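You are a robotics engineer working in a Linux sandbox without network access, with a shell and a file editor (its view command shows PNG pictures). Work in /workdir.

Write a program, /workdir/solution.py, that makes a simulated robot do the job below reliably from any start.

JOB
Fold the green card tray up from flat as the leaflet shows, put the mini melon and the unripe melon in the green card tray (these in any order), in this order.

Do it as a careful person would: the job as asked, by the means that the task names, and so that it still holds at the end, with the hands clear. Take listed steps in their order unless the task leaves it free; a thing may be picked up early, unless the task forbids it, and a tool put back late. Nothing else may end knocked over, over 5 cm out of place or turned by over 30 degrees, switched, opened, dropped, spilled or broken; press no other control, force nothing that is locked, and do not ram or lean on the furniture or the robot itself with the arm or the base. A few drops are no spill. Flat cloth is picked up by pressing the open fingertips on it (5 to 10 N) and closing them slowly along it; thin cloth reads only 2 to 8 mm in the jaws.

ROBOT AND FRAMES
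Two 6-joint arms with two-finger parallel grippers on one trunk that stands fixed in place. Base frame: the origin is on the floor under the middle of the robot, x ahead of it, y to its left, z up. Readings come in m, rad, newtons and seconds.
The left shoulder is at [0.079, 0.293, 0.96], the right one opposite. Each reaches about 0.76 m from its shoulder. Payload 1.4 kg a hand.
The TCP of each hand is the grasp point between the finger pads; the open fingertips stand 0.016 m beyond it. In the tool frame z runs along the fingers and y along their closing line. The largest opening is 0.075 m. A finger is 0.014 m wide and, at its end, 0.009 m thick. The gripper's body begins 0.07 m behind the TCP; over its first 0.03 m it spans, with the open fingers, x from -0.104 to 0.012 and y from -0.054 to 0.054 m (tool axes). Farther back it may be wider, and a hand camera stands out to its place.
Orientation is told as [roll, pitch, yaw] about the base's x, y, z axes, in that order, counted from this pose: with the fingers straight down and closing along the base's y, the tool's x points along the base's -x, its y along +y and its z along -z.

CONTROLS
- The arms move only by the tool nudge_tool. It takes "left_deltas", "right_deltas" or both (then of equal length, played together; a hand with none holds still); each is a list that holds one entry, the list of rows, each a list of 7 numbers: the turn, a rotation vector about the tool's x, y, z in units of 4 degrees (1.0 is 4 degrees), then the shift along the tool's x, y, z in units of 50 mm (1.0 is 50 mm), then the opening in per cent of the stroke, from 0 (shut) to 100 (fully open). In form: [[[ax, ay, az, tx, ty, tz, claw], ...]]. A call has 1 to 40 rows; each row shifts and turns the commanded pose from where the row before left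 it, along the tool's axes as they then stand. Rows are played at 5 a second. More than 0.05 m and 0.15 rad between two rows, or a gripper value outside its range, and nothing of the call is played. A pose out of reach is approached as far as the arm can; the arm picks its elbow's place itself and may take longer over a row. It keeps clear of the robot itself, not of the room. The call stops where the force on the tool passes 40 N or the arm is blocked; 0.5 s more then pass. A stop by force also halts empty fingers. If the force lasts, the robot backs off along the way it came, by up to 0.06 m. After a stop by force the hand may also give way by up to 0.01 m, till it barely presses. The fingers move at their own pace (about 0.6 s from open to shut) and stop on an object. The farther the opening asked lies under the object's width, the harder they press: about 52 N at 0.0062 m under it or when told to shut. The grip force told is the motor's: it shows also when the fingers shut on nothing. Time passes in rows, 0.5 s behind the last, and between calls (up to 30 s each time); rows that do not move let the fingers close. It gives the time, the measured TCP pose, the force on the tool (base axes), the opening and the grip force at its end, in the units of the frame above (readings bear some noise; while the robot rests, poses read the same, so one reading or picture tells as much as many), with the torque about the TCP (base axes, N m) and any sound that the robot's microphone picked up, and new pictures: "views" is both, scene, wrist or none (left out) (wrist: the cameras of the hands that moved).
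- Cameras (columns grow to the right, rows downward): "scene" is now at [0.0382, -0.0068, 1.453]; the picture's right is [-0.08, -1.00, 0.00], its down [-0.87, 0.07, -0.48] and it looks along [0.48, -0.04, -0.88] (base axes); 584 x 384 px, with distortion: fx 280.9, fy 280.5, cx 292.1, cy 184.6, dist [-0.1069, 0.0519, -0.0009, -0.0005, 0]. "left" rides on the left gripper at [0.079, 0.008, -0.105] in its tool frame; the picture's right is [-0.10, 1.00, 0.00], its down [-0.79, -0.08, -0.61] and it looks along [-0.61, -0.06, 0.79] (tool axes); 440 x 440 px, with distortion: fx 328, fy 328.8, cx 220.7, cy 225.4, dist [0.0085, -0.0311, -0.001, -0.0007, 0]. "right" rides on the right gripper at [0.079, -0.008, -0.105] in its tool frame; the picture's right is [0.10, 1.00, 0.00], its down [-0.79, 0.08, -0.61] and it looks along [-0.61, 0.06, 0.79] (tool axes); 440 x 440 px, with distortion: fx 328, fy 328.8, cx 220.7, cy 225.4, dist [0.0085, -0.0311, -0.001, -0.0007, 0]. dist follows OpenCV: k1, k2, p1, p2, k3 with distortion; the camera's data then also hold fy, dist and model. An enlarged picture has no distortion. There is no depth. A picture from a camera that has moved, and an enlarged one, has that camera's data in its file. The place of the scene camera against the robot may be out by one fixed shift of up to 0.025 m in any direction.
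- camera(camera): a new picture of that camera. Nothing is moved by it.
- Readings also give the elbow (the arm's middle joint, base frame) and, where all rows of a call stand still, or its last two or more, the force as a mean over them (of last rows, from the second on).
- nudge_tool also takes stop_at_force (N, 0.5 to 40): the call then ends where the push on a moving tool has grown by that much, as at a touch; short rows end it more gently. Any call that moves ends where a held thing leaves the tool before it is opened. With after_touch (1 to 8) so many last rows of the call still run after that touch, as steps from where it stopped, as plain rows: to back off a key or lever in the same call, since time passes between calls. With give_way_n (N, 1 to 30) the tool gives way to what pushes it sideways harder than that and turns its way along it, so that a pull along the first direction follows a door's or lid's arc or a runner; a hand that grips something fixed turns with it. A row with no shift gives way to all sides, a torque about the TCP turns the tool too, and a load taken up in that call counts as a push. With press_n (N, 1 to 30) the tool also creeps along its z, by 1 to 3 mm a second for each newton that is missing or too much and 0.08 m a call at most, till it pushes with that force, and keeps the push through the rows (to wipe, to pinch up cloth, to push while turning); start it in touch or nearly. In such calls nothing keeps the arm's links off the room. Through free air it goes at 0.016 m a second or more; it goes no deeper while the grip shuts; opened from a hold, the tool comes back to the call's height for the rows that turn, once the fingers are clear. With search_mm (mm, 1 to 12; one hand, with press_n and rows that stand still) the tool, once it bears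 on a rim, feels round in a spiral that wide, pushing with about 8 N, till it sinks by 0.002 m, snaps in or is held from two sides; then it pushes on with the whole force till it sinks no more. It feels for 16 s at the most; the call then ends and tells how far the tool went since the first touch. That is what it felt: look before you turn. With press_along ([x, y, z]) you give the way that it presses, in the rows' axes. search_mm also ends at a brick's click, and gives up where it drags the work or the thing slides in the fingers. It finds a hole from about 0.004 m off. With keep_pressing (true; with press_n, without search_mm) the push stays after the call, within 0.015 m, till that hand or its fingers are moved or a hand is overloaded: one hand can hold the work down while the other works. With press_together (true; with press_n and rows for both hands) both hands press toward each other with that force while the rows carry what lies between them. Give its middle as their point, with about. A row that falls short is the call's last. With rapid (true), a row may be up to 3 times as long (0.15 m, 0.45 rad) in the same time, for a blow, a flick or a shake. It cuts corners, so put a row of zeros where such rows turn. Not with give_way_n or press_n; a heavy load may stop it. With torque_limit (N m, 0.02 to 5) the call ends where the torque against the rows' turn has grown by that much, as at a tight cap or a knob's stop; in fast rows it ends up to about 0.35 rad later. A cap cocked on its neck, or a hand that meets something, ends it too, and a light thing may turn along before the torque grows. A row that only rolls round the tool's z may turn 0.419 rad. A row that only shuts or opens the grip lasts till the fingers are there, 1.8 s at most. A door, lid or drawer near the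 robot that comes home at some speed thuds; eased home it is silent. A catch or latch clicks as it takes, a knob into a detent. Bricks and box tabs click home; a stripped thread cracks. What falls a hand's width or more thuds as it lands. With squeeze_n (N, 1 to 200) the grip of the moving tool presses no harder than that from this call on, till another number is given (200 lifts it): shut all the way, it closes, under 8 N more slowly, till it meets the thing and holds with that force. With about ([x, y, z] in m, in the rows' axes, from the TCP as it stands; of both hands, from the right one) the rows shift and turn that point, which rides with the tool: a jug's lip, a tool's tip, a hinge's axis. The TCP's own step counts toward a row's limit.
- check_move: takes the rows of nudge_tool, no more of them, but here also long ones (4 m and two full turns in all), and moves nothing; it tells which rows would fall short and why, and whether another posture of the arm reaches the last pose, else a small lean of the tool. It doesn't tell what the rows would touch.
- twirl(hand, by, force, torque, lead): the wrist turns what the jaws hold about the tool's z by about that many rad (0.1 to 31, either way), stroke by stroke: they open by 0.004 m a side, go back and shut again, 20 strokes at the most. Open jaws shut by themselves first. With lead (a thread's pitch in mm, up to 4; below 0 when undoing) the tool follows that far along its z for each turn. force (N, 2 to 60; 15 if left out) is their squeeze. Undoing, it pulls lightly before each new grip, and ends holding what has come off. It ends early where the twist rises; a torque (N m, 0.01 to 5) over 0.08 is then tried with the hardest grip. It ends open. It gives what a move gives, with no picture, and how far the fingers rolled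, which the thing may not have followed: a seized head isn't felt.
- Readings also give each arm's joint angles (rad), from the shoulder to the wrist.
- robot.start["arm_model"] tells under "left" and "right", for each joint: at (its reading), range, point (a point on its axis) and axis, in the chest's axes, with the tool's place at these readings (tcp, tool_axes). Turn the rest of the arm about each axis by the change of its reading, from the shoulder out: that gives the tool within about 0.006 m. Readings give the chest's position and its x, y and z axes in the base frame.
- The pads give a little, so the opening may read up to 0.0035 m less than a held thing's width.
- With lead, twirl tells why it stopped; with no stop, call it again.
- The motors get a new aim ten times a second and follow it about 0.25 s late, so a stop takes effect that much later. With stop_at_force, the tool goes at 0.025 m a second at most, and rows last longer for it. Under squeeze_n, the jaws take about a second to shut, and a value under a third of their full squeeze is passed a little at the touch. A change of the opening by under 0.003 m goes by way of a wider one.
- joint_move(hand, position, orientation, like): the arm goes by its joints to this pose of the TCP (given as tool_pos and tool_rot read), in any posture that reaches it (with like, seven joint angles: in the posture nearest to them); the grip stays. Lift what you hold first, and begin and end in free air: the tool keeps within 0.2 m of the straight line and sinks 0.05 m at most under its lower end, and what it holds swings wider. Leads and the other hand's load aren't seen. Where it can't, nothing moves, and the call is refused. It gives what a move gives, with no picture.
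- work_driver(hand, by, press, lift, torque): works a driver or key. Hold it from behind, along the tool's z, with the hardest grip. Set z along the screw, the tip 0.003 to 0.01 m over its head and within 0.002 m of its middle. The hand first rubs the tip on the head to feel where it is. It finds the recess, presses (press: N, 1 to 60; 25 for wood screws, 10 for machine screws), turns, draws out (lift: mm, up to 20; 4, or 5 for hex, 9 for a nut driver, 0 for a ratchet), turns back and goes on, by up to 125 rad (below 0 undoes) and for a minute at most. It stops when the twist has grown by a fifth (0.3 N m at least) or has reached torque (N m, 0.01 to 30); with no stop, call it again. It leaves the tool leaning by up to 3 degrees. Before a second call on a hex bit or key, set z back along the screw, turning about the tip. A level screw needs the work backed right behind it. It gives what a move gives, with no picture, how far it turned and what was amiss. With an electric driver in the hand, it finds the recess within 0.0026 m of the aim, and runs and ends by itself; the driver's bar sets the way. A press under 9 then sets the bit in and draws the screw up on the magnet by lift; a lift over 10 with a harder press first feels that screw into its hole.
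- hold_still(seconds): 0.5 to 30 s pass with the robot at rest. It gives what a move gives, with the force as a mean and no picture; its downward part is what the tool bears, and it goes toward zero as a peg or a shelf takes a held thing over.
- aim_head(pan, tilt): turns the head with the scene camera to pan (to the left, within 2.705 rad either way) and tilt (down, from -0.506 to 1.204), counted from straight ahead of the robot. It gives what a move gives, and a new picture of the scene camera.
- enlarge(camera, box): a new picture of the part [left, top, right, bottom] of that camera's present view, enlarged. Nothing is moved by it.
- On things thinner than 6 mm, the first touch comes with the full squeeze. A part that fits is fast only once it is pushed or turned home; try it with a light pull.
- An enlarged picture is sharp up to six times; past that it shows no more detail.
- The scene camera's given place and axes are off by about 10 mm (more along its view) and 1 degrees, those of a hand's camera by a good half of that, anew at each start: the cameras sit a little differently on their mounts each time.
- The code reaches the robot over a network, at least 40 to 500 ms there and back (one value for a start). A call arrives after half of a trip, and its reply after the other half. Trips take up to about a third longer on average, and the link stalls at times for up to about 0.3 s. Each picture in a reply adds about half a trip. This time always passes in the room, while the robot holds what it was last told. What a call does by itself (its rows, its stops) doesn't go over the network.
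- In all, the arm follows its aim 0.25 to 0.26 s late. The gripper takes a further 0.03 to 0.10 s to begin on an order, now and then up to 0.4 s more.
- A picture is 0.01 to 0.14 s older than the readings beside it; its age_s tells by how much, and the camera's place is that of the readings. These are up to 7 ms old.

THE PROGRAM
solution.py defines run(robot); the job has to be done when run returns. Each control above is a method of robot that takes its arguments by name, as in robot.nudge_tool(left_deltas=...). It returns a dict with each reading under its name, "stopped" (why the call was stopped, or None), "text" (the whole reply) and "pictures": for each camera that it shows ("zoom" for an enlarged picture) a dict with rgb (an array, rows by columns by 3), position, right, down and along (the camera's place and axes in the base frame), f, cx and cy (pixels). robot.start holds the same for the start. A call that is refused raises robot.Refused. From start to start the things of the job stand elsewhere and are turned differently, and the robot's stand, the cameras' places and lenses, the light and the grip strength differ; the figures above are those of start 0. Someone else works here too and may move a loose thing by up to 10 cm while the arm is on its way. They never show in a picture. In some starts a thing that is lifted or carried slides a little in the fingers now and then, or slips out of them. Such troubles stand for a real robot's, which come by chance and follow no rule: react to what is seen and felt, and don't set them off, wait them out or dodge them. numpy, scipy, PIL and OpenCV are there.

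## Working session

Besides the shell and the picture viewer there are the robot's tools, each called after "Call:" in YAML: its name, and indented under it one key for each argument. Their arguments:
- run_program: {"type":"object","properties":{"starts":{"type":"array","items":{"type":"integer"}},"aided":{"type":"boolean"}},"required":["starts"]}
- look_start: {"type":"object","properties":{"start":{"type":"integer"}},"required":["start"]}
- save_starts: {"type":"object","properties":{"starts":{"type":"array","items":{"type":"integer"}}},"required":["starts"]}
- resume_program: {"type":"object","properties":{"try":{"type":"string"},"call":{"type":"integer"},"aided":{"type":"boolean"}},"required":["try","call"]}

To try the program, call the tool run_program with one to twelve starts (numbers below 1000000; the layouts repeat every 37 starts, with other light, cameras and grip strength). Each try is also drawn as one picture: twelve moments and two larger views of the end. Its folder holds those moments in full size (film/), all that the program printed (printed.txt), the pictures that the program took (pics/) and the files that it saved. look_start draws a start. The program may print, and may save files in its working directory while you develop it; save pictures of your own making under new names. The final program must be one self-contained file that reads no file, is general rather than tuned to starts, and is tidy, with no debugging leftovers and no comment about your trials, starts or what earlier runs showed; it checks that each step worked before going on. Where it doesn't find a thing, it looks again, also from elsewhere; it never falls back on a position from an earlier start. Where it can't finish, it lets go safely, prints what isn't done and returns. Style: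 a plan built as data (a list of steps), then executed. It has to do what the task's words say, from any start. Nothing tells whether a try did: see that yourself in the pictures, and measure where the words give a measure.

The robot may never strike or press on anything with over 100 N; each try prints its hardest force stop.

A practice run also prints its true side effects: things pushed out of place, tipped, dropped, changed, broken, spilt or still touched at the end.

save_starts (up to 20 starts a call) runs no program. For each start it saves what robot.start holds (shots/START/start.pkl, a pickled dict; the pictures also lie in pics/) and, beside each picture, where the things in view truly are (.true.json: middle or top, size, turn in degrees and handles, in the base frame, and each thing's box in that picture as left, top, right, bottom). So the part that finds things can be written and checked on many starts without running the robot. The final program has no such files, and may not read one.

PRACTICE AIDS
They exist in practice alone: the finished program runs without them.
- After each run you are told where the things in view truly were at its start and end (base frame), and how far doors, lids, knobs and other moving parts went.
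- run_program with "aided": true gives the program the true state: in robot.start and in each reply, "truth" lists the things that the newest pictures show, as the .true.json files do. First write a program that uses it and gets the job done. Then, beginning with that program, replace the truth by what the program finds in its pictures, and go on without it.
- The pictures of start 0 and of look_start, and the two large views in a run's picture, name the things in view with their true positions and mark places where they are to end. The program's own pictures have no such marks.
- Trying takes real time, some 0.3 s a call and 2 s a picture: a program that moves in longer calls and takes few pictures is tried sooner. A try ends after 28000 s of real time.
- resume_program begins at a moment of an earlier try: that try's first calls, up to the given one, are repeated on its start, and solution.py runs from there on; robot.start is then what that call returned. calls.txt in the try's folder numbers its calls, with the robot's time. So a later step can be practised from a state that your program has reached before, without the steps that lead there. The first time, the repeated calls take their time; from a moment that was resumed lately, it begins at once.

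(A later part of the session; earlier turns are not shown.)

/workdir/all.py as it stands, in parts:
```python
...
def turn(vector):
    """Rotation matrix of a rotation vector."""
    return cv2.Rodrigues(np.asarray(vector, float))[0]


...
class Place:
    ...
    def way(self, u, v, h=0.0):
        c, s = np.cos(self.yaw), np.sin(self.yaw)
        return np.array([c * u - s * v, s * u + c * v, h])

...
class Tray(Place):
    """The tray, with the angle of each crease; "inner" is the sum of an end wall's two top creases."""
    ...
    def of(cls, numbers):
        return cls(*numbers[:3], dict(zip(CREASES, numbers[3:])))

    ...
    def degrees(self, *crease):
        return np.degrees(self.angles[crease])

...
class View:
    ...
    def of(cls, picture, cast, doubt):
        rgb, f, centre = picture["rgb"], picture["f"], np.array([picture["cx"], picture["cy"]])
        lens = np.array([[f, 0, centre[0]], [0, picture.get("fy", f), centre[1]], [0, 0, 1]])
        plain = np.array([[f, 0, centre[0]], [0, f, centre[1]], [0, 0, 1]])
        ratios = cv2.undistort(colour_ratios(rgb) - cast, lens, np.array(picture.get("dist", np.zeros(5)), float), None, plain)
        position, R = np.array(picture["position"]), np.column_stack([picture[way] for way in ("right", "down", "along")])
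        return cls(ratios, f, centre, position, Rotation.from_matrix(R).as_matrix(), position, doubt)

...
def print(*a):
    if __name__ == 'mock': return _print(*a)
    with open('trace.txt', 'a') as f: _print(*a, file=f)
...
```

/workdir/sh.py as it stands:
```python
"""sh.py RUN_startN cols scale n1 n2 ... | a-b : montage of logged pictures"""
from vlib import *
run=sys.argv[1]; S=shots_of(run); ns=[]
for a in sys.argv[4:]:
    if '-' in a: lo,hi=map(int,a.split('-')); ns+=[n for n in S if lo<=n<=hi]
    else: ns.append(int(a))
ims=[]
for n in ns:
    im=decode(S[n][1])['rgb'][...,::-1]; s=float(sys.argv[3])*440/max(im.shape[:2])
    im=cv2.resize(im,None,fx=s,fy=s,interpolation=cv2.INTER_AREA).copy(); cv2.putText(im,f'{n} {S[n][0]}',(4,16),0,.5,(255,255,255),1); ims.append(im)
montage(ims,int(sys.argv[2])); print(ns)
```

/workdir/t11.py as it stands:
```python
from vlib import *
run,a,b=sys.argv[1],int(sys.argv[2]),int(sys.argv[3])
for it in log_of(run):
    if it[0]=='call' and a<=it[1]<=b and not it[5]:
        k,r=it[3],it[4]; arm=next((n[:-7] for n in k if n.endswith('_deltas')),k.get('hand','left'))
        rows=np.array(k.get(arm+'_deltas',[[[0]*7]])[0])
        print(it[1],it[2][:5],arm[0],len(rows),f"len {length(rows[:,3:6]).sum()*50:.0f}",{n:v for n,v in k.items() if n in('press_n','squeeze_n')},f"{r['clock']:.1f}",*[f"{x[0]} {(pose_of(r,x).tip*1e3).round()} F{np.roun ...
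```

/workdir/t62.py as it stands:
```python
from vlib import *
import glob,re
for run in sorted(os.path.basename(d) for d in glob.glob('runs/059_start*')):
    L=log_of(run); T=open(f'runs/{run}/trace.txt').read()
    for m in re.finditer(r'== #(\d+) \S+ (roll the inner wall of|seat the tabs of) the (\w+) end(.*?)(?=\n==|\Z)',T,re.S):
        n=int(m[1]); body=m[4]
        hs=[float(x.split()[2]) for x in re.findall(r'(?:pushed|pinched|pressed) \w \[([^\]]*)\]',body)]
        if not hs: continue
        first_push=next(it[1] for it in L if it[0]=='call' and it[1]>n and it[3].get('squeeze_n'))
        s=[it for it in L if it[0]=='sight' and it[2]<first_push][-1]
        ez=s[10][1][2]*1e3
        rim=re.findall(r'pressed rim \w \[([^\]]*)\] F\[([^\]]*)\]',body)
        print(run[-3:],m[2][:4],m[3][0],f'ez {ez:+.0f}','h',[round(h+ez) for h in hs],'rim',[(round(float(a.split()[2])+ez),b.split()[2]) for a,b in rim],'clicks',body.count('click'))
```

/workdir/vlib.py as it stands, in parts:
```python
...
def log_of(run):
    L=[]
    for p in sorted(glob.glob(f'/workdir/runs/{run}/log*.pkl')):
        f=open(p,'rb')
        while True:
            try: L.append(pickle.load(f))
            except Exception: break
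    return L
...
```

```bash
cd /workdir && sed -i '1a import os' t62.py && python3 t62.py
```

```text
300 roll r ez +4 h [30, 31, 27] rim [(64, '29.')] clicks 2
300 roll l ez +3 h [30, 30, 26] rim [(64, '28.')] clicks 2
301 roll r ez +5 h [36, 32, 29] rim [(65, '29.')] clicks 2
301 roll l ez +3 h [27, 28, 24] rim [(63, '28.')] clicks 2
302 roll r ez -0 h [29, 33, 29, 27, 31, 27] rim [(61, '29.')] clicks 2
302 roll l ez +5 h [28, 30, 27] rim [(66, '29.')] clicks 2
303 roll r ez +0 h [27, 28, 26, 25, 27, 23, 22, 25, 22, 21, 26, 23, 22] rim [(62, '29.')] clicks 2
303 roll l ez +4 h [30, 31, 28, 27] rim [(65, '28.')] clicks 2
304 roll r ez +2 h [29, 31, 29, 28, 29, 27, 26, 28, 25, 24] rim [(63, '26.')] clicks 2
304 roll l ez +1 h [30, 31, 29, 28, 28, 24, 23, 26, 19, 18, 27, 22, 20, 27, 22, 21] rim [(63, '29.')] clicks 0
304 seat l ez +1 h [23, 25, 22, 21, 27, 19, 18, 25, 17, 17, 24, 19, 18, 26, 17, 16] rim [(46, '1.')] clicks 0
304 seat l ez +1 h [24, 25, 22, 21, 25, 21, 20, 25, 18, 17, 25, 20, 19, 25, 18, 16] rim [(46, '1.')] clicks 0
305 roll r ez +4 h [30, 28, 26, 25, 29, 23, 23, 25, 22, 21, 26, 22, 21, 26, 23, 22] rim [(62, '30.')] clicks 2
305 roll l ez +2 h [28, 31, 27, 25] rim [(64, '23.')] clicks 2
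306 roll r ez +4 h [29, 29, 27, 26, 30, 26, 25, 27, 23, 22] rim [(62, '29.')] clicks 2
306 roll l ez +6 h [29, 29, 26] rim [(64, '30.')] clicks 2
307 roll r ez +3 h [36, 41, 38] rim [(64, '29.')] clicks 2
307 roll l ez +3 h [30, 31, 29, 25, 29, 26, 25, 28, 24] rim [(64, '25.')] clicks 2
308 roll r ez +1 h [26, 28, 24] rim [(62, '29.')] clicks 2
308 roll l ez +0 h [29, 29, 27, 24, 26, 23, 23, 28, 23] rim [(63, '25.')] clicks 2
310 roll r ez +3 h [31, 31, 28, 26] rim [(63, '24.')] clicks 2
310 roll l ez +2 h [28, 28, 24] rim [(63, '28.')] clicks 2
311 roll r ez +2 h [29, 30, 28, 27, 30, 24, 23, 28, 24, 22, 29, 22, 22, 28, 22, 21] rim [(63, '26.')] clicks 2
311 roll l ez +3 h [29, 29, 27, 26, 27, 23, 22, 25, 21, 20] rim [(64, '30.')] clicks 2
```

```bash
cd /workdir && python3 sh.py 059_start304 4 0.9 596-660; python3 t11.py 059_start304 636 650 2>&1 | cut -c1-250 | head -30
```

```text
[601, 602, 609, 610, 611, 615, 616, 622, 623, 650, 651, 652, 659, 660]
636 nudge l 5 len 3 {'squeeze_n': 200} 1242.6 l [468. 194. 764.] F[ 1. -0. -0.] w8.7 g50 r [455.  -4. 751.] F[ 1.  0. -1.] w0.1 g39 
637 nudge l 9 len 11 {'squeeze_n': 8} 1245.0 l [467. 193. 756.] F[-1.  1.  4.] w9.1 g12 r [454.  -4. 751.] F[ 2.  1. -0.] w0.1 g39 
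638 nudge l 7 len 4 {'squeeze_n': 14} 1246.9 l [467. 192. 756.] F[2. 0. 8.] w9.1 g11 r [454.  -4. 751.] F[ 1.  1. -1.] w0.1 g38 
639 nudge l 4 len 14 {} 1248.3 l [467. 194. 760.] F[-0.  0. -1.] w18.3 g0 r [455.  -4. 751.] F[ 1.  1. -2.] w0.1 g39 
640 nudge l 5 len 3 {'squeeze_n': 200} 1249.9 l [467. 192. 763.] F[ 1. -0. -1.] w8.2 g50 r [455.  -4. 751.] F[ 2.  1. -1.] w0.1 g39 
641 nudge l 9 len 11 {'squeeze_n': 16} 1252.2 l [465. 192. 758.] F[-4.  1.  6.] w8.9 g18 r [455.  -4. 751.] F[ 0.  0. -1.] w0.1 g39 
642 nudge l 7 len 4 {'squeeze_n': 12} 1254.2 l [466. 192. 757.] F[ 3. -0. 11.] w9.2 g11 r [455.  -4. 751.] F[ 1.  1. -1.] w0.1 g39 
643 nudge l 4 len 14 {} 1255.6 l [467. 192. 760.] F[-0.  0. -0.] w18.1 g1 r [455.  -4. 751.] F[ 1.  0. -0.] w0.1 g38 
644 nudge l 5 len 3 {'squeeze_n': 34} 1257.1 l [469. 195. 765.] F[-5.  1.  1.] w8.9 g33 r [455.  -4. 752.] F[ 0.  0. -2.] w0.1 g39 
645 nudge l 9 len 11 {'squeeze_n': 10} 1259.5 l [468. 192. 756.] F[-1.  1.  3.] w8.9 g33 r [455.  -4. 752.] F[1. 1. 0.] w0.1 g38 
646 nudge l 7 len 4 {'squeeze_n': 16} 1261.5 l [468. 192. 755.] F[ 6. -2.  9.] w8.9 g33 r [455.  -4. 752.] F[ 1. -0. -1.] w0.1 g39 
647 nudge l 4 len 6 {'squeeze_n': 200} 1262.8 l [470. 198. 756.] F[-2.  1.  4.] w74.7 g0 r [455.  -4. 752.] F[ 1. -1. -1.] w0.1 g38 
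648 nudge l 5 len 70 {} 1264.4 l [468. 198. 821.] F[ 0.  0. -2.] w74.8 g0 r [455.  -4. 752.] F[ 0. -0. -1.] w0.1 g39 
649 nudge l 3 len 83 {} 1265.6 l [480. 195. 904.] F[ 6. -1.  1.] w74.8 g0 r [455.  -4. 752.] F[ 1.  0. -0.] w0.1 g39 
```

View /workdir/v/a.png

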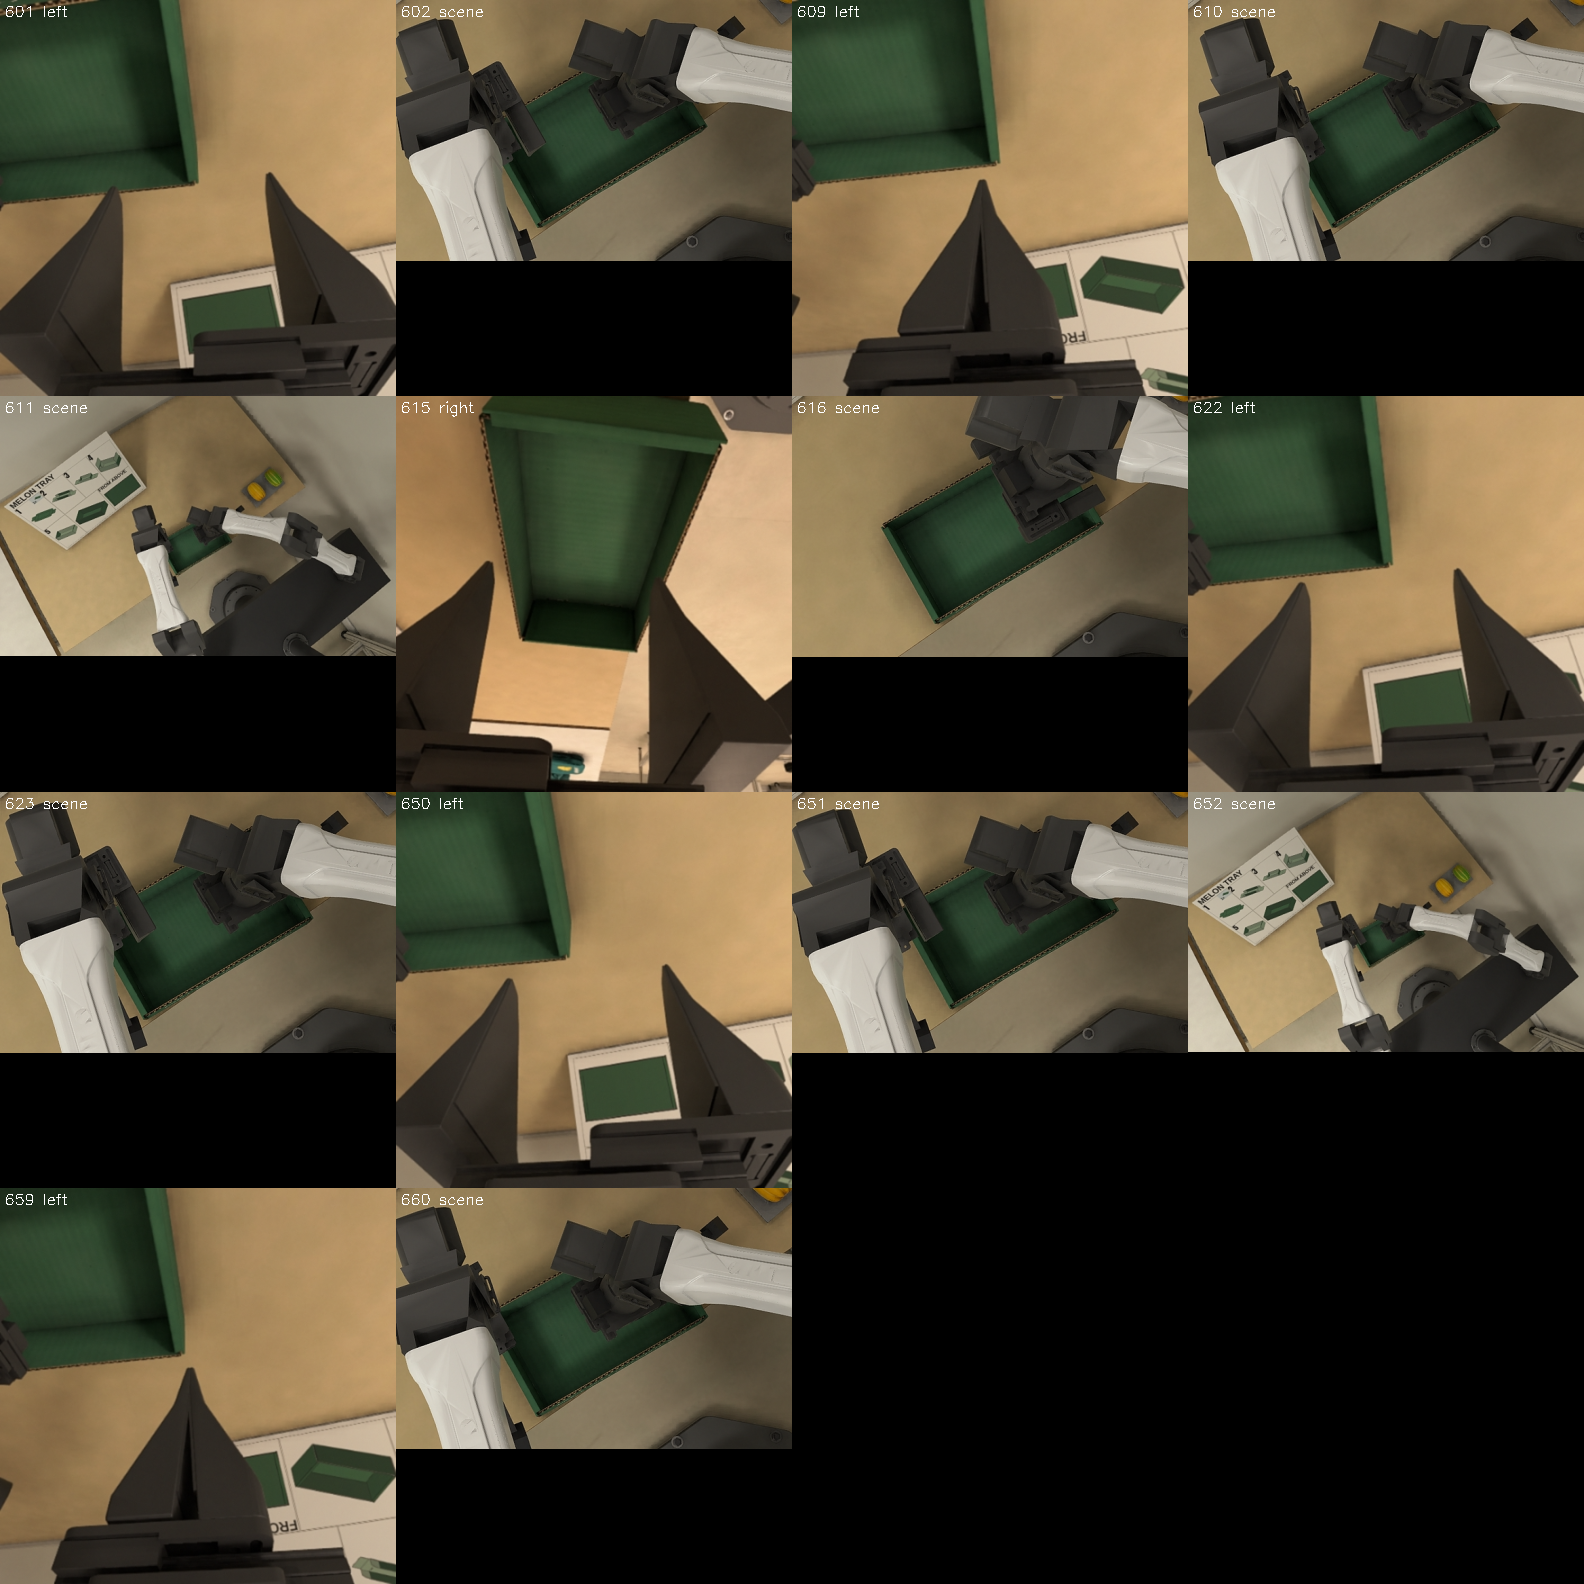

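```bash
cd /workdir && cat > t62.py <<'EOF'
from vlib import *
import glob,re,os
rows=[]
for run in sorted(os.path.basename(d) for p in sys.argv[1:] for d in glob.glob(f'runs/{p}_start*')):
    T=open(f'runs/{run}/trace.txt').read()
    if 'roll the inner' not in T: continue
    L=log_of(run); calls={it[1]:it for it in L if it[0]=='call'}
    for m in re.finditer(r'== #(\d+) \S+ (roll the inner wall of|seat the tabs of) the (\w+) end(.*?)(?=\n==|\Z)',T,re.S):
        n=int(m[1]); body=m[4]
        P=re.findall(r'pinched (\w) \[([^\]]*)\] F\[([^\]]*)\] w([\d.]+)',body)
        if not P: continue
        arm={'l':'left','r':'right'}[P[0][0]]; end=1 if m[3]=='right' else -1
        first_push=next(k for k in sorted(calls) if k>n and calls[k][3].get('squeeze_n'))
        s=[it for it in L if it[0]=='sight' and it[2]<first_push][-1]
        tray=Tray.of(s[9]); e=s[10][1]
        k=[k for k in sorted(calls) if k>first_push and calls[k][3].get('squeeze_n')][1]
        R=Rotation.from_euler('xyz',calls[k][4][arm+'_tool_rot']).as_matrix()@np.diag([-1,1,-1.])
        z0=R[:,2]; z=turn(e[3:])@z0; y=turn(e[3:])@R[:,1]
        out=tray.way(end,0); side=tray.way(0,1)
        F=[float(x.split()[2]) for x in re.findall(r'pressed \w \[[^\]]*\] F\[([^\]]*)\]',body)]
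        ok=body.split('pressed rim')[0].count('click')
        rows.append((np.degrees(z@out),f"{run[:3]}/{run.split('start')[1]} {m[2][:4]} {m[3][0]} lean {np.degrees(z@out):+.1f} (read {np.degrees(z0@out):+.1f}) side {np.degrees(z@side):+.0f} yaw {np.degrees(y@side)*np.sign(y@out):+.1f} w{P[0][3]} slides {len(F)} {'ok' if ok else 'NO'} F{F[0]:.0f}"))
for r in sorted(rows): print(r[1])
EOF
python3 t62.py 057 058 059
```

```text
Traceback (most recent call last):
  File "/workdir/t62.py", line 5, in <module>
    T=open(f'runs/{run}/trace.txt').read()
      ~~~~^^^^^^^^^^^^^^^^^^^^^^^^^
FileNotFoundError: [Errno 2] No such file or directory: 'runs/057_start146/trace.txt'
```

```bash
cd /workdir && sed -i "s|    T=open(f'runs/{run}/trace.txt').read()|    if not os.path.exists(f'runs/{run}/trace.txt'): continue\n    T=open(f'runs/{run}/trace.txt').read()|" t62.py && python3 t62.py 057 058 059 | sed 's/ roll//; s/lean //; s/slides /n/'
```

```text
058/218 r -7.3 (read -5.8) side +2 yaw +0.5 w12.0 n10 ok F17
058/200 l -5.5 (read -4.5) side -1 yaw -1.6 w9.4 n5 ok F21
059/307 l -4.4 (read -1.4) side +4 yaw +2.4 w11.6 n5 ok F25
058/210 r -3.2 (read -0.7) side +1 yaw -2.9 w11.7 n6 ok F20
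059/311 l -2.5 (read -1.3) side -2 yaw -1.2 w8.4 n6 ok F21
059/303 l -2.4 (read -0.8) side -4 yaw -0.7 w8.3 n2 ok F17
058/192 l -2.2 (read -0.8) side -4 yaw -0.6 w9.0 n6 ok F20
058/209 l -2.1 (read -0.5) side -1 yaw +0.8 w8.5 n2 ok F16
059/301 l -2.1 (read -0.9) side +1 yaw -0.2 w8.2 n1 ok F20
058/210 l -1.9 (read -0.6) side +3 yaw -0.8 w8.3 n4 ok F25
059/310 r -1.9 (read -0.7) side -3 yaw -3.6 w8.5 n2 ok F14
058/203 r -1.8 (read -1.0) side -1 yaw +0.3 w8.1 n6 ok F13
058/198 r -1.7 (read -1.3) side -2 yaw -2.6 w8.2 n2 ok F17
059/305 r -1.6 (read -0.6) side +3 yaw -0.2 w8.4 n10 ok F15
058/198 l -1.6 (read -0.7) side -1 yaw -1.3 w8.2 n1 ok F20
058/186 l -1.4 (read -0.9) side +1 yaw -0.4 w8.5 n6 ok F22
058/203 l -1.3 (read -1.0) side -3 yaw +1.6 w8.3 n1 ok F18
059/300 r -1.2 (read -1.4) side -1 yaw -3.6 w8.5 n1 ok F15
059/310 l -1.0 (read -1.0) side +1 yaw -0.8 w8.5 n1 ok F18
059/303 r -0.9 (read -0.6) side +3 yaw +0.3 w9.2 n8 ok F14
059/300 l -0.8 (read -0.5) side +1 yaw -0.5 w8.2 n1 ok F17
058/208 l -0.7 (read -0.7) side +1 yaw +1.3 w8.3 n5 ok F25
058/186 r -0.6 (read -2.0) side +7 yaw +0.8 w8.3 n1 ok F20
059/308 l -0.6 (read -1.4) side +2 yaw -0.6 w8.8 n5 ok F22
058/192 r -0.6 (read -0.6) side +2 yaw -0.7 w8.4 n6 ok F15
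058/218 l -0.5 (read -1.4) side -2 yaw +1.3 w8.1 n10 NO F16
058/209 r -0.3 (read -1.4) side -0 yaw -0.5 w8.4 n1 ok F19
059/307 r -0.2 (read -1.7) side -2 yaw +4.1 w8.5 n1 ok F18
058/216 l -0.2 (read -1.5) side -2 yaw +1.3 w8.2 n1 ok F21
059/304 r -0.1 (read -1.3) side -1 yaw -0.1 w8.5 n6 ok F15
058/201 l -0.0 (read -1.0) side +0 yaw -0.2 w8.5 n1 ok F16
059/305 l +0.1 (read -2.8) side -5 yaw +1.6 w8.1 n2 ok F16
059/304 l +0.2 (read -1.6) side -1 yaw -0.2 w8.7 n10 NO F20
059/306 l +0.2 (read -1.2) side +1 yaw +1.2 w8.4 n1 ok F20
058/216 r +0.3 (read -2.1) side +0 yaw -1.2 w8.3 n10 ok F23
058/201 r +0.4 (read -0.4) side +11 yaw -0.5 w8.3 n1 ok F21
059/308 r +0.4 (read -0.7) side -0 yaw +0.3 w8.2 n1 ok F21
058/200 r +0.6 (read -1.7) side -2 yaw +1.2 w8.3 n2 ok F16
058/208 r +0.6 (read -1.5) side +0 yaw -0.5 w8.4 n10 ok F15
059/302 l +0.6 (read -1.5) side -1 yaw -1.0 w8.3 n1 ok F19
059/306 r +0.8 (read -0.3) side +1 yaw +1.1 w8.7 n6 ok F11
059/302 r +1.0 (read -2.1) side +8 yaw -2.1 w8.1 n3 ok F11
058/218 seat l +1.0 (read -0.7) side -1 yaw +1.3 w8.3 n10 NO F13
059/301 r +1.0 (read -1.9) side -3 yaw +3.1 w8.7 n1 ok F17
059/311 r +1.0 (read -2.1) side -2 yaw +0.5 w8.7 n10 ok F17
059/304 seat l +1.1 (read -1.2) side -1 yaw +0.0 w8.4 n10 NO F10
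058/218 seat l +1.1 (read -0.6) side -1 yaw +1.1 w8.5 n10 NO F12
059/304 seat l +1.3 (read -1.1) side -1 yaw -0.1 w8.6 n10 NO F11
```

```bash
cd /workdir && cat > t63.py <<'EOF'
from vlib import *
import glob,re,os
for run in sorted(os.path.basename(d) for p in sys.argv[1:] for d in glob.glob(f'runs/{p}_start*')):
    if not os.path.exists(f'runs/{run}/trace.txt'): continue
    T=open(f'runs/{run}/trace.txt').read()
    if 'roll the inner' not in T: continue
    L=log_of(run); calls={it[1]:it for it in L if it[0]=='call'}
    marks=[int(x) for x in re.findall(r'== #(\d+)',T)]+[9999]
    for m in re.finditer(r'== #(\d+) \S+ (roll the inner wall of|seat the tabs of) the (\w+) end',T):
        n=int(m[1]); nxt=min(k for k in marks if k>n); arm='left' if m[3]=='left' else 'right'
        ks=[k for k in sorted(calls) if n<k<=nxt and calls[k][3].get('squeeze_n')][1:-1]
        if len(ks)<5: continue
        s=''
        for i,k in enumerate(ks):
            r=calls[k][4]; z=r[arm+'_tool_pos'][2]*1e3
            if i%3==0: z0=z; s+=f" |{r[arm+'_finger_force']:.0f}:"
            else: s+=f" g{r[arm+'_finger_force']:.0f} F{r[arm+'_wrist_force'][2]:.0f} w{r[arm+'_gripper_width']*1e3:.1f}"
            s+='*'*str(r['heard']).count('click')
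        print(run[-3:],arm[0],s)
EOF
python3 t63.py 058 059; grep -n -A32 "def play" src/c_rig.py | head -60
```

```text
186 l  |39: g38 F22 w8.5 g39 F28 w8.5 |33: g34 F17 w8.5 g33 F25 w8.5 |53: g12 F12 w9.3 g11 F14 w9.3**
192 r  |32: g31 F15 w8.4 g32 F18 w8.4 |28: g28 F14 w8.7 g29 F17 w8.7 |51: g11 F10 w9.2 g11 F15 w9.2**
192 l  |49: g17 F20 w9.4 g17 F26 w9.3 |20: g20 F16 w8.8 g21 F22 w8.8 |51: g11 F10 w9.1 g12 F16 w9.2**
200 l  |53: g17 F21 w10.0 g16 F23 w11.0 |22: g21 F21 w9.7 g22 F26 w9.8 |56: g5 F10 w9.7**
203 r  |50: g18 F13 w9.0 g15 F17 w9.0 |22: g22 F9 w8.9 g22 F14 w8.9 |50: g11 F6 w9.3 g11 F12 w9.3**
208 r  |40: g41 F15 w8.4 g41 F20 w8.4 |35: g34 F7 w8.5 g35 F14 w8.5 |54: g10 F5 w9.4 g10 F9 w9.4 |54: g19 F7 w8.8 g12 F12 w9.2 |34: g33 F8 w8.7 g34 F13 w8.7
208 l  |36: g37 F25 w8.2 g37 F29 w8.2 |37: g37 F22 w8.8 g37 F28 w8.8 |54: g10 F14 w9.1**
210 r  |49: g16 F20 w11.9 g16 F25 w11.9 |21: g19 F15 w11.5 g19 F21 w11.2 |50: g11 F10 w9.0 g12 F16 w9.3**
210 l  |34: g34 F25 w8.3 g34 F28 w8.3 |25: g24 F17 w9.4 g23 F24 w9.0**
216 r  |34: g35 F23 w8.3 g35 F27 w8.3 |39: g39 F15 w8.4 g39 F23 w8.4 |57: g11 F6 w9.5 g12 F12 w9.5 |56: g21 F7 w8.8 g13 F12 w9.2 |36: g35 F14 w8.5 g36 F20 w8.5
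218 r  |58: g15 F17 w12.2 g15 F21 w12.3 |21: g19 F8 w11.3 g18 F14 w10.9 |58: g11 F11 w10.3 g12 F14 w10.0 |58: g19 F12 w9.3 g14 F16 w9.6 |32: g31 F12 w9.2 g31 F18 w9.2
218 l  |58: g16 F16 w9.2 g17 F20 w9.2 |24: g24 F13 w8.7 g23 F20 w8.7 |58: g10 F8 w9.3 g10 F13 w9.3 |58: g21 F9 w9.0 g12 F16 w9.1 |36: g36 F9 w8.7 g36 F14 w8.7
218 l  |58: g16 F13 w9.2 g15 F19 w9.2 |38: g38 F10 w8.4 g38 F15 w8.4 |58: g11 F10 w9.0 g10 F14 w9.0 |58: g20 F8 w8.6 g12 F13 w9.2 |38: g38 F10 w8.6 g38 F16 w8.6
218 l  |58: g15 F12 w8.9 g15 F19 w8.9 |23: g24 F9 w8.8 g24 F17 w8.8 |58: g10 F7 w9.4 g10 F13 w9.4 |58: g21 F7 w9.0 g12 F15 w9.1 |36: g36 F11 w8.7 g37 F15 w8.7
302 r  |58: g15 F11 w8.9 g16 F14 w9.0 |37:** g36 F10 w8.5
303 r  |51: g16 F14 w9.2 g16 F19 w9.2 |35: g35 F12 w8.4 g36 F15 w8.4 |14: g12 F9 w9.1 g12 F13 w9.2 |51: g18 F9 w8.9 g11 F14 w9.1**
304 r  |50: g18 F15 w8.7 g15 F16 w9.0 |21: g21 F12 w9.0 g21 F15 w9.0 |50: g11 F7 w9.2 g11 F14 w9.2**
304 l  |35: g36 F20 w8.7 g35 F23 w8.7 |31: g31 F10 w8.6 g31 F17 w8.6 |50: g12 F2 w9.4 g12 F8 w9.4 |50: g18 F7 w8.9 g12 F12 w9.0 |32: g32 F7 w8.6 g32 F15 w8.6
304 l  |48: g18 F10 w8.6 g17 F15 w8.6 |31: g32 F7 w8.7 g32 F12 w8.7 |50: g12 F4 w9.1 g11 F8 w9.1 |50: g18 F6 w8.9 g11 F11 w9.2 |33: g33 F3 w8.9 g33 F9 w8.9
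304 l  |50: g19 F11 w8.8 g18 F16 w8.9 |23: g22 F10 w8.7 g23 F15 w8.7 |50: g12 F5 w9.0 g12 F11 w9.0 |50: g18 F9 w8.9 g12 F12 w9.1 |28: g12 F4 w9.6 g13 F9 w9.6
305 r  |41: g42 F15 w8.4 g41 F17 w8.4 |22: g22 F11 w8.4 g22 F15 w8.4 |57: g10 F7 w8.9 g10 F11 w9.5 |57: g20 F6 w8.9 g13 F12 w9.2 |37: g37 F11 w8.5 g37 F15 w8.5
306 r  |52: g16 F11 w8.9 g16 F15 w8.9 |36: g35 F12 w8.6 g36 F16 w8.6 |52: g12 F7 w9.4 g11 F12 w9.4**
307 l  |51: g17 F25 w11.8 g16 F26 w12.0 |21: g19 F18 w10.6 g18 F26 w10.5 |51: g10 F13 w9.4**
308 l  |53: g16 F22 w9.5 g16 F25 w9.6 |37: g37 F15 w8.8 g37 F22 w8.8 |53: g12 F15 w9.1**
311 r  |27: g26 F17 w8.7 g27 F22 w8.7 |22: g23 F12 w9.0 g23 F17 w9.0 |55: g11 F10 w9.1 g11 F14 w9.3 |56: g21 F8 w9.2 g12 F14 w9.2 |40: g40 F9 w8.8 g39 F13 w8.8
311 l  |42: g42 F21 w8.4 g42 F27 w8.4 |32: g28 F13 w8.8 g28 F20 w8.8 |56: g10 F10 w8.9 g10 F14 w9.4**
43:    def play(self, arm, goals, step=ROW_SHIFT, **options):
44-        """Takes a hand through the poses in straight lines, and tells whether it was stopped."""
45-        poses = [self.told[arm]]
46-        for goal in goals:
47-            start = poses[-1]
48-            shift, spin = goal.p - start.p, turn_vector(start.R.T @ goal.R)
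49-            count = int(np.ceil(max(np.linalg.norm(shift) / step, np.linalg.norm(spin) / ROW_TURN, 1)))
50-            poses += [Pose(start.p + t * shift, start.R @ turn(t * spin), start.opening + t * (goal.opening - start.opening))
51-                      for t in np.arange(1, count + 1) / count]
52-        rows = [numbers([*turn_vector(a.R.T @ b.R) / np.radians(4), *a.R.T @ (b.p - a.p) / 0.05,
53-                         np.clip(100 * b.opening / FULL_OPENING, 0, 100)]) for a, b in zip(poses, poses[1:])]
54-        for first in range(0, len(rows), ROWS_A_CALL):
55-            if self.call("nudge_tool", **{arm + "_deltas": [rows[first:first + ROWS_A_CALL]]}, **options)["stopped"]:
56-                self.told[arm] = self.pose(arm).opened(poses[min(first + ROWS_A_CALL, len(rows))].opening)
57-                self.unsure.update(ARMS)
58-                return True
59-        self.told[arm] = poses[-1]
60-        return False
61-
62-    def move(self, arm, goals, step=ROW_SHIFT, **options):
63-        """The same, for a way on which nothing should stop the hand."""
64-        if self.play(arm, goals, step, **options):
65-            raise StepFailed(f"the {arm} hand was stopped: {self.reply['stopped']}")
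66-
67-    def arrives(self, arm, goal, within):
68-        """Whether a hand is so near its goal; one that is not is given a moment more."""
69-        if length(self.pose(arm).p - goal.p) > within:
70-            self.wait(1)
71-        return length(self.pose(arm).p - goal.p) <= within
72-
73-    def astray(self, arm):
74-        """Whether a hand in free air is off its aim, as after rows that the robot left out."""
75-        pose, told = self.pose(arm), self.told[arm]
```

```bash
cd /workdir && sed -n 1,275p src/d_plan.py
```

```text
# ------------------------------------------------------------------ strokes, and postures for them

DEPTH = 0.015  # how far a fingertip reaches past the edge of the card that it pushes
ARM_GAP = 0.04  # by the balls; any nearer and the robot holds its arms apart
SHOULDER_PLATE = np.array([[-0.2, -0.47, 0.79], [0.162, 0.47, 0.875]])
MELON_LONG, MELON_WIDE = 0.0395, 0.027  # half axes
REST_LONG, REST_WIDE, REST_TOP = 0.086, 0.05, 0.004  # half sides, and thickness
EAR_AIM, ROLLED, ROLLED_BEFORE = 158, 152, 88  # degrees
SPARE_WAYPOINTS, ROLL_FORCE = 4, 4
NO_SHIFT = [(np.zeros(3), 0)]
LEADING_ROLLS = [(90, 0), (120, 0.1), (150, 0.1), (180, 0), (210, 0.1), (240, 0.1), (270, 0)]


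@dataclass
class Waypoint:
    """Where the shut fingertips meet the card, the way they lead, and their push on it."""
    point: np.ndarray
    lead: np.ndarray = field(default_factory=lambda: np.zeros(3))
    force: np.ndarray = field(default_factory=lambda: np.zeros(3))

    def pose(self, R):
        return touching(self.point, R, self.lead, 2 * FINGER_THICKNESS)


@dataclass
class Pinch(Waypoint):
    """The same for one finger, while the other stands so far outward, to back a wall from outside."""
    span: float = 0.0

    def pose(self, R):
        finger, outward = touching(self.point, R, self.lead, FINGER_THICKNESS), -self.lead
        across = R[..., 1] * each(np.sign(R[..., 1] @ outward))
        pad = finger.tip + across * FINGER_THICKNESS / 2
        corner = FINGER_WIDTH / 2 * np.abs(R[..., 0] @ outward) + DEPTH * np.maximum(R[..., 2] @ outward, 0)
        opening = np.clip((self.span + corner - (pad - self.point) @ outward) / (across @ outward), 0, FULL_OPENING)
        return Pose(finger.p + across * each(FINGER_THICKNESS + opening) / 2, R, opening)


@dataclass
class Grip(Waypoint):
    """The jaws round a point that lies at offset in the tool's axes; what they hold has turned by spin since the stroke began."""
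    opening: float = 0.0
    offset: tuple = (0.0, 0.0, 0.0)
    spin: float = 0.0

    def pose(self, R):
        R = turn(UP * self.spin) @ R
        return Pose(self.point - R @ self.offset, R, np.full(R.shape[:-2], self.opening))


@dataclass
class Grasp(Grip):
    """The same round a melon with this long axis. A lower finger passes close by it, to keep off the ground."""
    axis: np.ndarray = None

    def pose(self, R):
        width = 2 * np.sqrt(MELON_WIDE ** 2 + (MELON_LONG ** 2 - MELON_WIDE ** 2) * (R[..., 1] @ self.axis) ** 2)
        bias = np.maximum((self.opening - width) / 2 - 0.008, 0) * np.clip(R[..., 2, 1] / 0.6, -1, 1)
        return Pose(super().pose(R).p + R[..., 1] * each(bias), R, np.maximum(self.opening, width))


@dataclass
class Stroke:
    """One push on a panel, and the ways to set the hand for it, each a list of (choice, cost).

    Shifts move the whole path; leans tilt the top of the hand outward and sideways; rolls turn its camera
    side from outward, in degrees. The hand keeps clear of the trays, but for the panels that it touches.
    The toll is a further cost, of the tool's axes; the slack is the reach that the arm should have to spare.
    """
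    path: list
    outward: np.ndarray
    shifts: list
    back_leans: list
    side_leans: list
    rolls: list
    trays: list
    touches: tuple = ()
    margin: float = 0.002
    toll: Callable = lambda R: 0
    slack: float = 0.015

    def options(self):
        choices = list(product(self.shifts, self.back_leans, self.side_leans, self.rolls))
        shift, back, side, roll = (np.array([choice[k][0] for choice in choices]) for k in range(4))
        along, roll = np.cross(UP, self.outward), each(np.radians(roll))
        R = axes(-UP - each(back) * self.outward - each(side) * along, self.outward * np.cos(roll) + along * np.sin(roll))
        return R, shift, np.array([sum(cost for _, cost in choice) for choice in choices], float) + self.toll(R)

    def tolled(self, more):
        return replace(self, toll=lambda R: self.toll(R) + more(R))

    def unlike(self, tried):
        """The stroke with a toll on the tool's axes with which it has gone wrong before."""
        return self.tolled(lambda R: sum(np.maximum(1.5 - 10 * squared_turn(R, old), 0) for old in tried))

    def room_for(self, balls):
        """The least gap of each hand to the card that it should not touch."""
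        return np.min([np.ones(balls.shape[:-2]), *(tray.room_for(balls[..., :HAND_END, :], ("floor", *self.touches)).min(-1) for tray in self.trays)], 0)


@dataclass
class Posture:
    """An arm's way to do a stroke: the tool's axes, and the shift of the path."""
    arm: str
    R: np.ndarray
    shift: np.ndarray
    path: list

    def shifted(self, by):
        return replace(self, shift=self.shift + by)

    def pose(self, index):
        return self.path[index].pose(self.R).shifted(self.shift)

    def ends(self):
        return [self.pose(0), self.pose(-1)]

    def aims(self):
        return [pushing(self.arm, self.pose(index), way.force) for index, way in enumerate(self.path)]


def both_ways(*choices):
    return sorted({(s * value, cost) for value, cost in choices for s in SIDES})


def along_hinge(outward, *choices):
    return [(np.cross(UP, outward) * place, cost) for place, cost in both_ways(*choices)]


def hold_down(tray, spots, toward, trays):
    """The holding hand presses on the floor, best pointing a little toward the other hand's push."""
    return Stroke([Waypoint(tray.at(0, 0, CARD))], -toward, [(tray.way(u, v), cost) for u, v, cost in spots],
                  [(0.22, 0), (0.1, 0.5), (-0.05, 1.2)], both_ways((0, 0), (0.15, 0.3)),
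                  [(roll, 0) for roll in range(0, 360, 30)], trays, margin=0.016)


def wall_hold(tray, side, trays):
    spots = [(u, -v * side, 8 * v) for u in (-0.085, -0.045, 0.0, 0.045, 0.085) for v in (0.0, 0.013, 0.026)]
    return hold_down(tray, spots, tray.way(0, side), trays)


def fold_hold(tray, side, trays):
    """The fingers' slanted side is kept out of the way of the wall as it comes over."""
    return wall_hold(tray, side, trays).tolled(lambda R: 9 * np.maximum(R[..., 0] @ tray.way(0, -side) - 0.52, 0))


def end_hold(tray, end, trays):
    """The hand may lean far out of the other's way, and come nearer to the other end once that is closed."""
    hold = hold_down(tray, [(-end * u, 0, 60 * u * u) for u in (0, 0.04, 0.08)], tray.way(end, 0), trays)
    return replace(hold, back_leans=[*hold.back_leans, (0.33, 1.6)], margin=0.011 if tray.closed(-end) else hold.margin)


def floor_drag(tray, goal):
    """The fingertips on the floor draw the flat tray along. The soft wrist trails and the card slips, so they are sent farther."""
    start, end = tray.at(0, 0, CARD), goal.at(0, 0, CARD)
    path = [Waypoint(point) for point in (*np.linspace(start, end, 4), end + 0.1 * (end - start) + 0.032 * unit(end - start))]
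    return Stroke(path, unit(end - start), [(tray.way(u, 0), abs(u) * 4) for u in (-0.08, -0.04, 0, 0.04, 0.08)],
                  [(0, 0.1), (0.14, 0), (0.27, 0.4), (-0.12, 0.7)], both_ways((0, 0), (0.14, 0.2), (0.27, 0.6)),
                  [(roll, 0) for roll in range(0, 360, 45)], [])


def swing_angle(tray):
    return np.clip(PLACE_FOR_WALLS.yaw - tray.yaw, 0, np.radians(32))


def swung(tray, share=1.0):
    """The blank, turned aslant about a spot toward its right end."""
    turned = tray.shifted((0, 0), share * swing_angle(tray))
    return turned.shifted(tray.way(0.06, 0) - turned.way(0.06, 0))


def pin_hold(tray, trays):
    return hold_down(tray, [(u, 0, 8 * u) for u in (0, 0.04, 0.08)], tray.way(0, -1), trays)


def blank_swing(tray):
    """The fingertips push on the edge of the lifted far wall's left ear, and so turn the pinned blank."""
    start = -EAR_HINGE - 0.018, HALF_WIDTH + (WALL - 0.002) * np.cos(tray.angles["wall", 1]), 0.004
    places = [swung(tray, share) for share in np.linspace(0, 1, 9)]
    path = [Waypoint(place.at(*start), place.way(0, -1), place.way(0, -3)) for place in places]
    return Stroke(path, places[4].way(0, 1), NO_SHIFT, [(0.1, 0), (-0.05, 0.1), (-0.18, 0.5)], both_ways((0, 0), (0.2, 0.1), (0.4, 0.5)),
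                  [(90, 0), (180, 0), (270, 0)], [])


def wall_carry(tray, goal, side):
    """The jaws on a standing wall slide and turn the tray; they lean inward, which leaves the crease as it is."""
    path = [Grip(tray.toward(goal, t).at(0, side * HALF_WIDTH, WALL - 0.006), spin=t * (goal.yaw - tray.yaw), opening=0.04)
            for t in np.linspace(0, 1, 9)]
    return Stroke(path, tray.way(0, side), NO_SHIFT, [(-0.08, 0), (-0.16, 0.4)], both_ways((0, 0), (0.2, 0.1), (0.4, 0.4)),
                  [(90, 0), (270, 0)], [])


def edge_lift(tray, crease, inland):
    """The first lift of a flat panel. The fingertips press level on its cut edge, about as hard as would buckle it,
    so that little friction is needed to carry the edge up. They need either table under them or none near."""
    kind, side = crease
    if kind == "wall":
        outward, hinge, reach, presses, top = tray.way(0, side), tray.at(0, side * HALF_WIDTH), WALL, [12, 12.5, 12, 9], 50
        shifts, touches, care = along_hinge(outward, (0, 0), (0.025, 0), (0.05, 0), (0.08, 0)), (crease,), 1
    else:
        outward, hinge, reach, presses, top = tray.way(side, 0), tray.at(side * HALF_LENGTH, 0), OUTER + STRIP + INNER, [9, 5, 4, 4], 47
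        shifts, touches, care = along_hinge(outward, (0, 0)), (("inner", side), ("outer", side)), 0.2
    shifts = [(shift, care * np.interp(inland(hinge + reach * outward + shift), [-0.04, -0.02, 0.01, 0.02, 0.035], [2, 3, 3, 0.8, 0]))
              for shift, _ in shifts]
    path = [Waypoint(hinge + reach * outward * np.cos(a) + UP * (reach * np.sin(a) - np.interp(a, [0.3, 1.0], [0, 0.008])), -outward,
                     UP * np.interp(a, [0, 0.15], [0, 1.5]) - outward * np.interp(a, [0, 0.35, 0.6, 1.0], presses))
            for a in np.radians(np.linspace(0, top, 13))]
    return Stroke(path, outward, shifts, [(-0.1, 0), (-0.2, 0.8)], both_ways((0, 0), (0.13, 0.2), (0.26, 0.6)),
                  [(90, 0), (270, 0)], [tray], touches)


def wall_fold(tray, side):
    """A long wall is pushed up and on over, nearly onto the floor; the last waypoints are to spare."""
    outward, hinge, first, path = tray.way(0, side), tray.at(0, side * HALF_WIDTH), tray.angles["wall", side], []
    for a in (*np.linspace(first, np.radians(148), 20), *np.radians(148 + 4 * np.arange(1, SPARE_WAYPOINTS + 1))):
        if a < np.pi / 2:
            out, height = WALL * np.cos(a) + CARD / 2 * np.sin(a), max(0.002, WALL * np.sin(a) - np.interp(a, [1.1, 1.5], [0.018, DEPTH]))
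        else:
            out, height = (WALL - DEPTH) * np.cos(a) + CARD / 2 * np.sin(a), (WALL - DEPTH) * np.sin(a) + CARD / 2 * (1 - np.cos(a))
        edgewise, across = np.interp(a, [0.6, 1.2], [7, 0]), np.interp(a - first, [0, 0.3], [0, 1]) * np.interp(a, [1.2, 1.9], [7, 9.5])
        force = UP * (across * np.cos(a) - edgewise * np.sin(a)) - outward * (edgewise * np.cos(a) + across * np.sin(a))
        path.append(Waypoint(hinge + outward * out + UP * height, -outward, force))
    return Stroke(path, outward, along_hinge(outward, (0, 0), (0.035, 0), (0.07, 0), (0.1, 0.2)),
                  [(0.24, 0), (0.1, 0), (-0.05, 0.2), (-0.18, 0.6)], both_ways((0, 0), (0.2, 0.1), (0.4, 0.5)),
                  [(roll, cost + 0.5 * (120 < roll < 240)) for roll, cost in LEADING_ROLLS],
                  [tray, *(tray.folded({("wall", side): np.radians(angle)}) for angle in (90, 112, 132, 150))], (("wall", side), ("ear", -1, side), ("ear", 1, side)),
                  toll=lambda R: 16 * np.maximum(overhang(R, -outward) - 0.03, 0) ** 2)


def half_fold(tray, side):
    """The same only as far as upright, from where the wall springs half way back."""
    stroke = wall_fold(tray, side)
    return replace(stroke, path=stroke.path[:12], trays=stroke.trays[:2])


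def ear_turn(tray, end, side):
    """An ear is taken nearly onto its long wall; one that was there before and sprang back too far is taken farther.
    The push begins low and far out, or the wall would tip and dig the ear into the flap."""
    crease, path = ("ear", end, side), []
    first = tray.degrees(*crease)
    last = EAR_AIM if first < 45 else min(EAR_AIM + (85 - first) / KEPT_SHARE, 168)
    for angle in np.linspace(first, last, int(abs(last - first) / 8) + 3):
        radius, height = (np.interp(angle, [20, 90], values) for values in ([0.05, 0.04], [0.032, 0.047]))
        hinge, away, rising, _ = tray.folded({crease: np.radians(angle)}).panels()[crease]
        lead = unit(np.cross(UP, away)) * -end * side
        path.append(Waypoint(hinge + away * radius + rising * height - lead * CARD / 2, lead, lead * np.interp(angle - first, [0, 23], [0, 3])))
    return Stroke(path, tray.way(end, 0), NO_SHIFT, both_ways((0, 0), (0.17, 0.1), (0.34, 0.4)),
                  [(0, 0), (end * side * 0.17, 0.3), (end * side * 0.34, 1.0)],
                  [(180 - end * side * twist, abs(twist - 10) / 40) for twist in (-30, -15, 0, 15, 30, 45)], [tray], (crease, ("wall", side)))


def wall_nudge(tray, side):
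    """A long wall that has sagged is pushed upright, till its ears touch the floor."""
    outward, hinge = tray.way(0, side), tray.at(0, side * HALF_WIDTH, CARD / 2)
    path = [Waypoint(hinge + (WALL - DEPTH) * UP * np.sin(a) + outward * (WALL * np.cos(a) + CARD / 2), -outward, -outward * push)
            for a, push in np.linspace((tray.angles["wall", side], 0), (np.radians(95), 3), 5)]
    return Stroke(path, outward, along_hinge(outward, (0.03, 0), (0.065, 0), (0.1, 0)), both_ways((0, 0), (0.17, 0.1), (0.34, 0.4)),
                  both_ways((0, 0), (0.2, 0.1), (0.4, 0.5)), LEADING_ROLLS, [tray], (("wall", side), ("ear", -1, side), ("ear", 1, side)))


def flap_raise(tray, end):
    """An end flap is pushed up by its free edge until the outer wall stands against the ears."""
    outward, hinge, path = tray.way(end, 0), tray.at(end * HALF_LENGTH, 0), []
    first = np.array([tray.angles["outer", end], tray.angles["inner", end]])
    last = np.array([np.radians(92), max(first[1], np.radians(35))])
    for t in np.linspace(0, 1, 20):
        outer, inner = first + t * (last - first)
        start, rising, _, _ = tray.folded({("outer", end): outer, ("inner", end): inner}).panels()["inner", end]
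        edge = start + INNER * rising
        out, height = (edge - hinge) @ outward, edge[2] - TABLE - 0.017
        if rising @ outward < 0:
            out -= 0.017 * (rising @ outward) / rising[2]
        path.append(Waypoint(hinge + outward * (out + CARD / 2) + UP * max(height, 0.0), -outward,
                             outward * -np.interp(t, [0, 0.15, 0.6], [2, 4.5, 2.5])))
    return Stroke(path, outward, NO_SHIFT, [(0.2, 0), (0.08, 0), (-0.05, 0.2), (-0.18, 0.7)],
```

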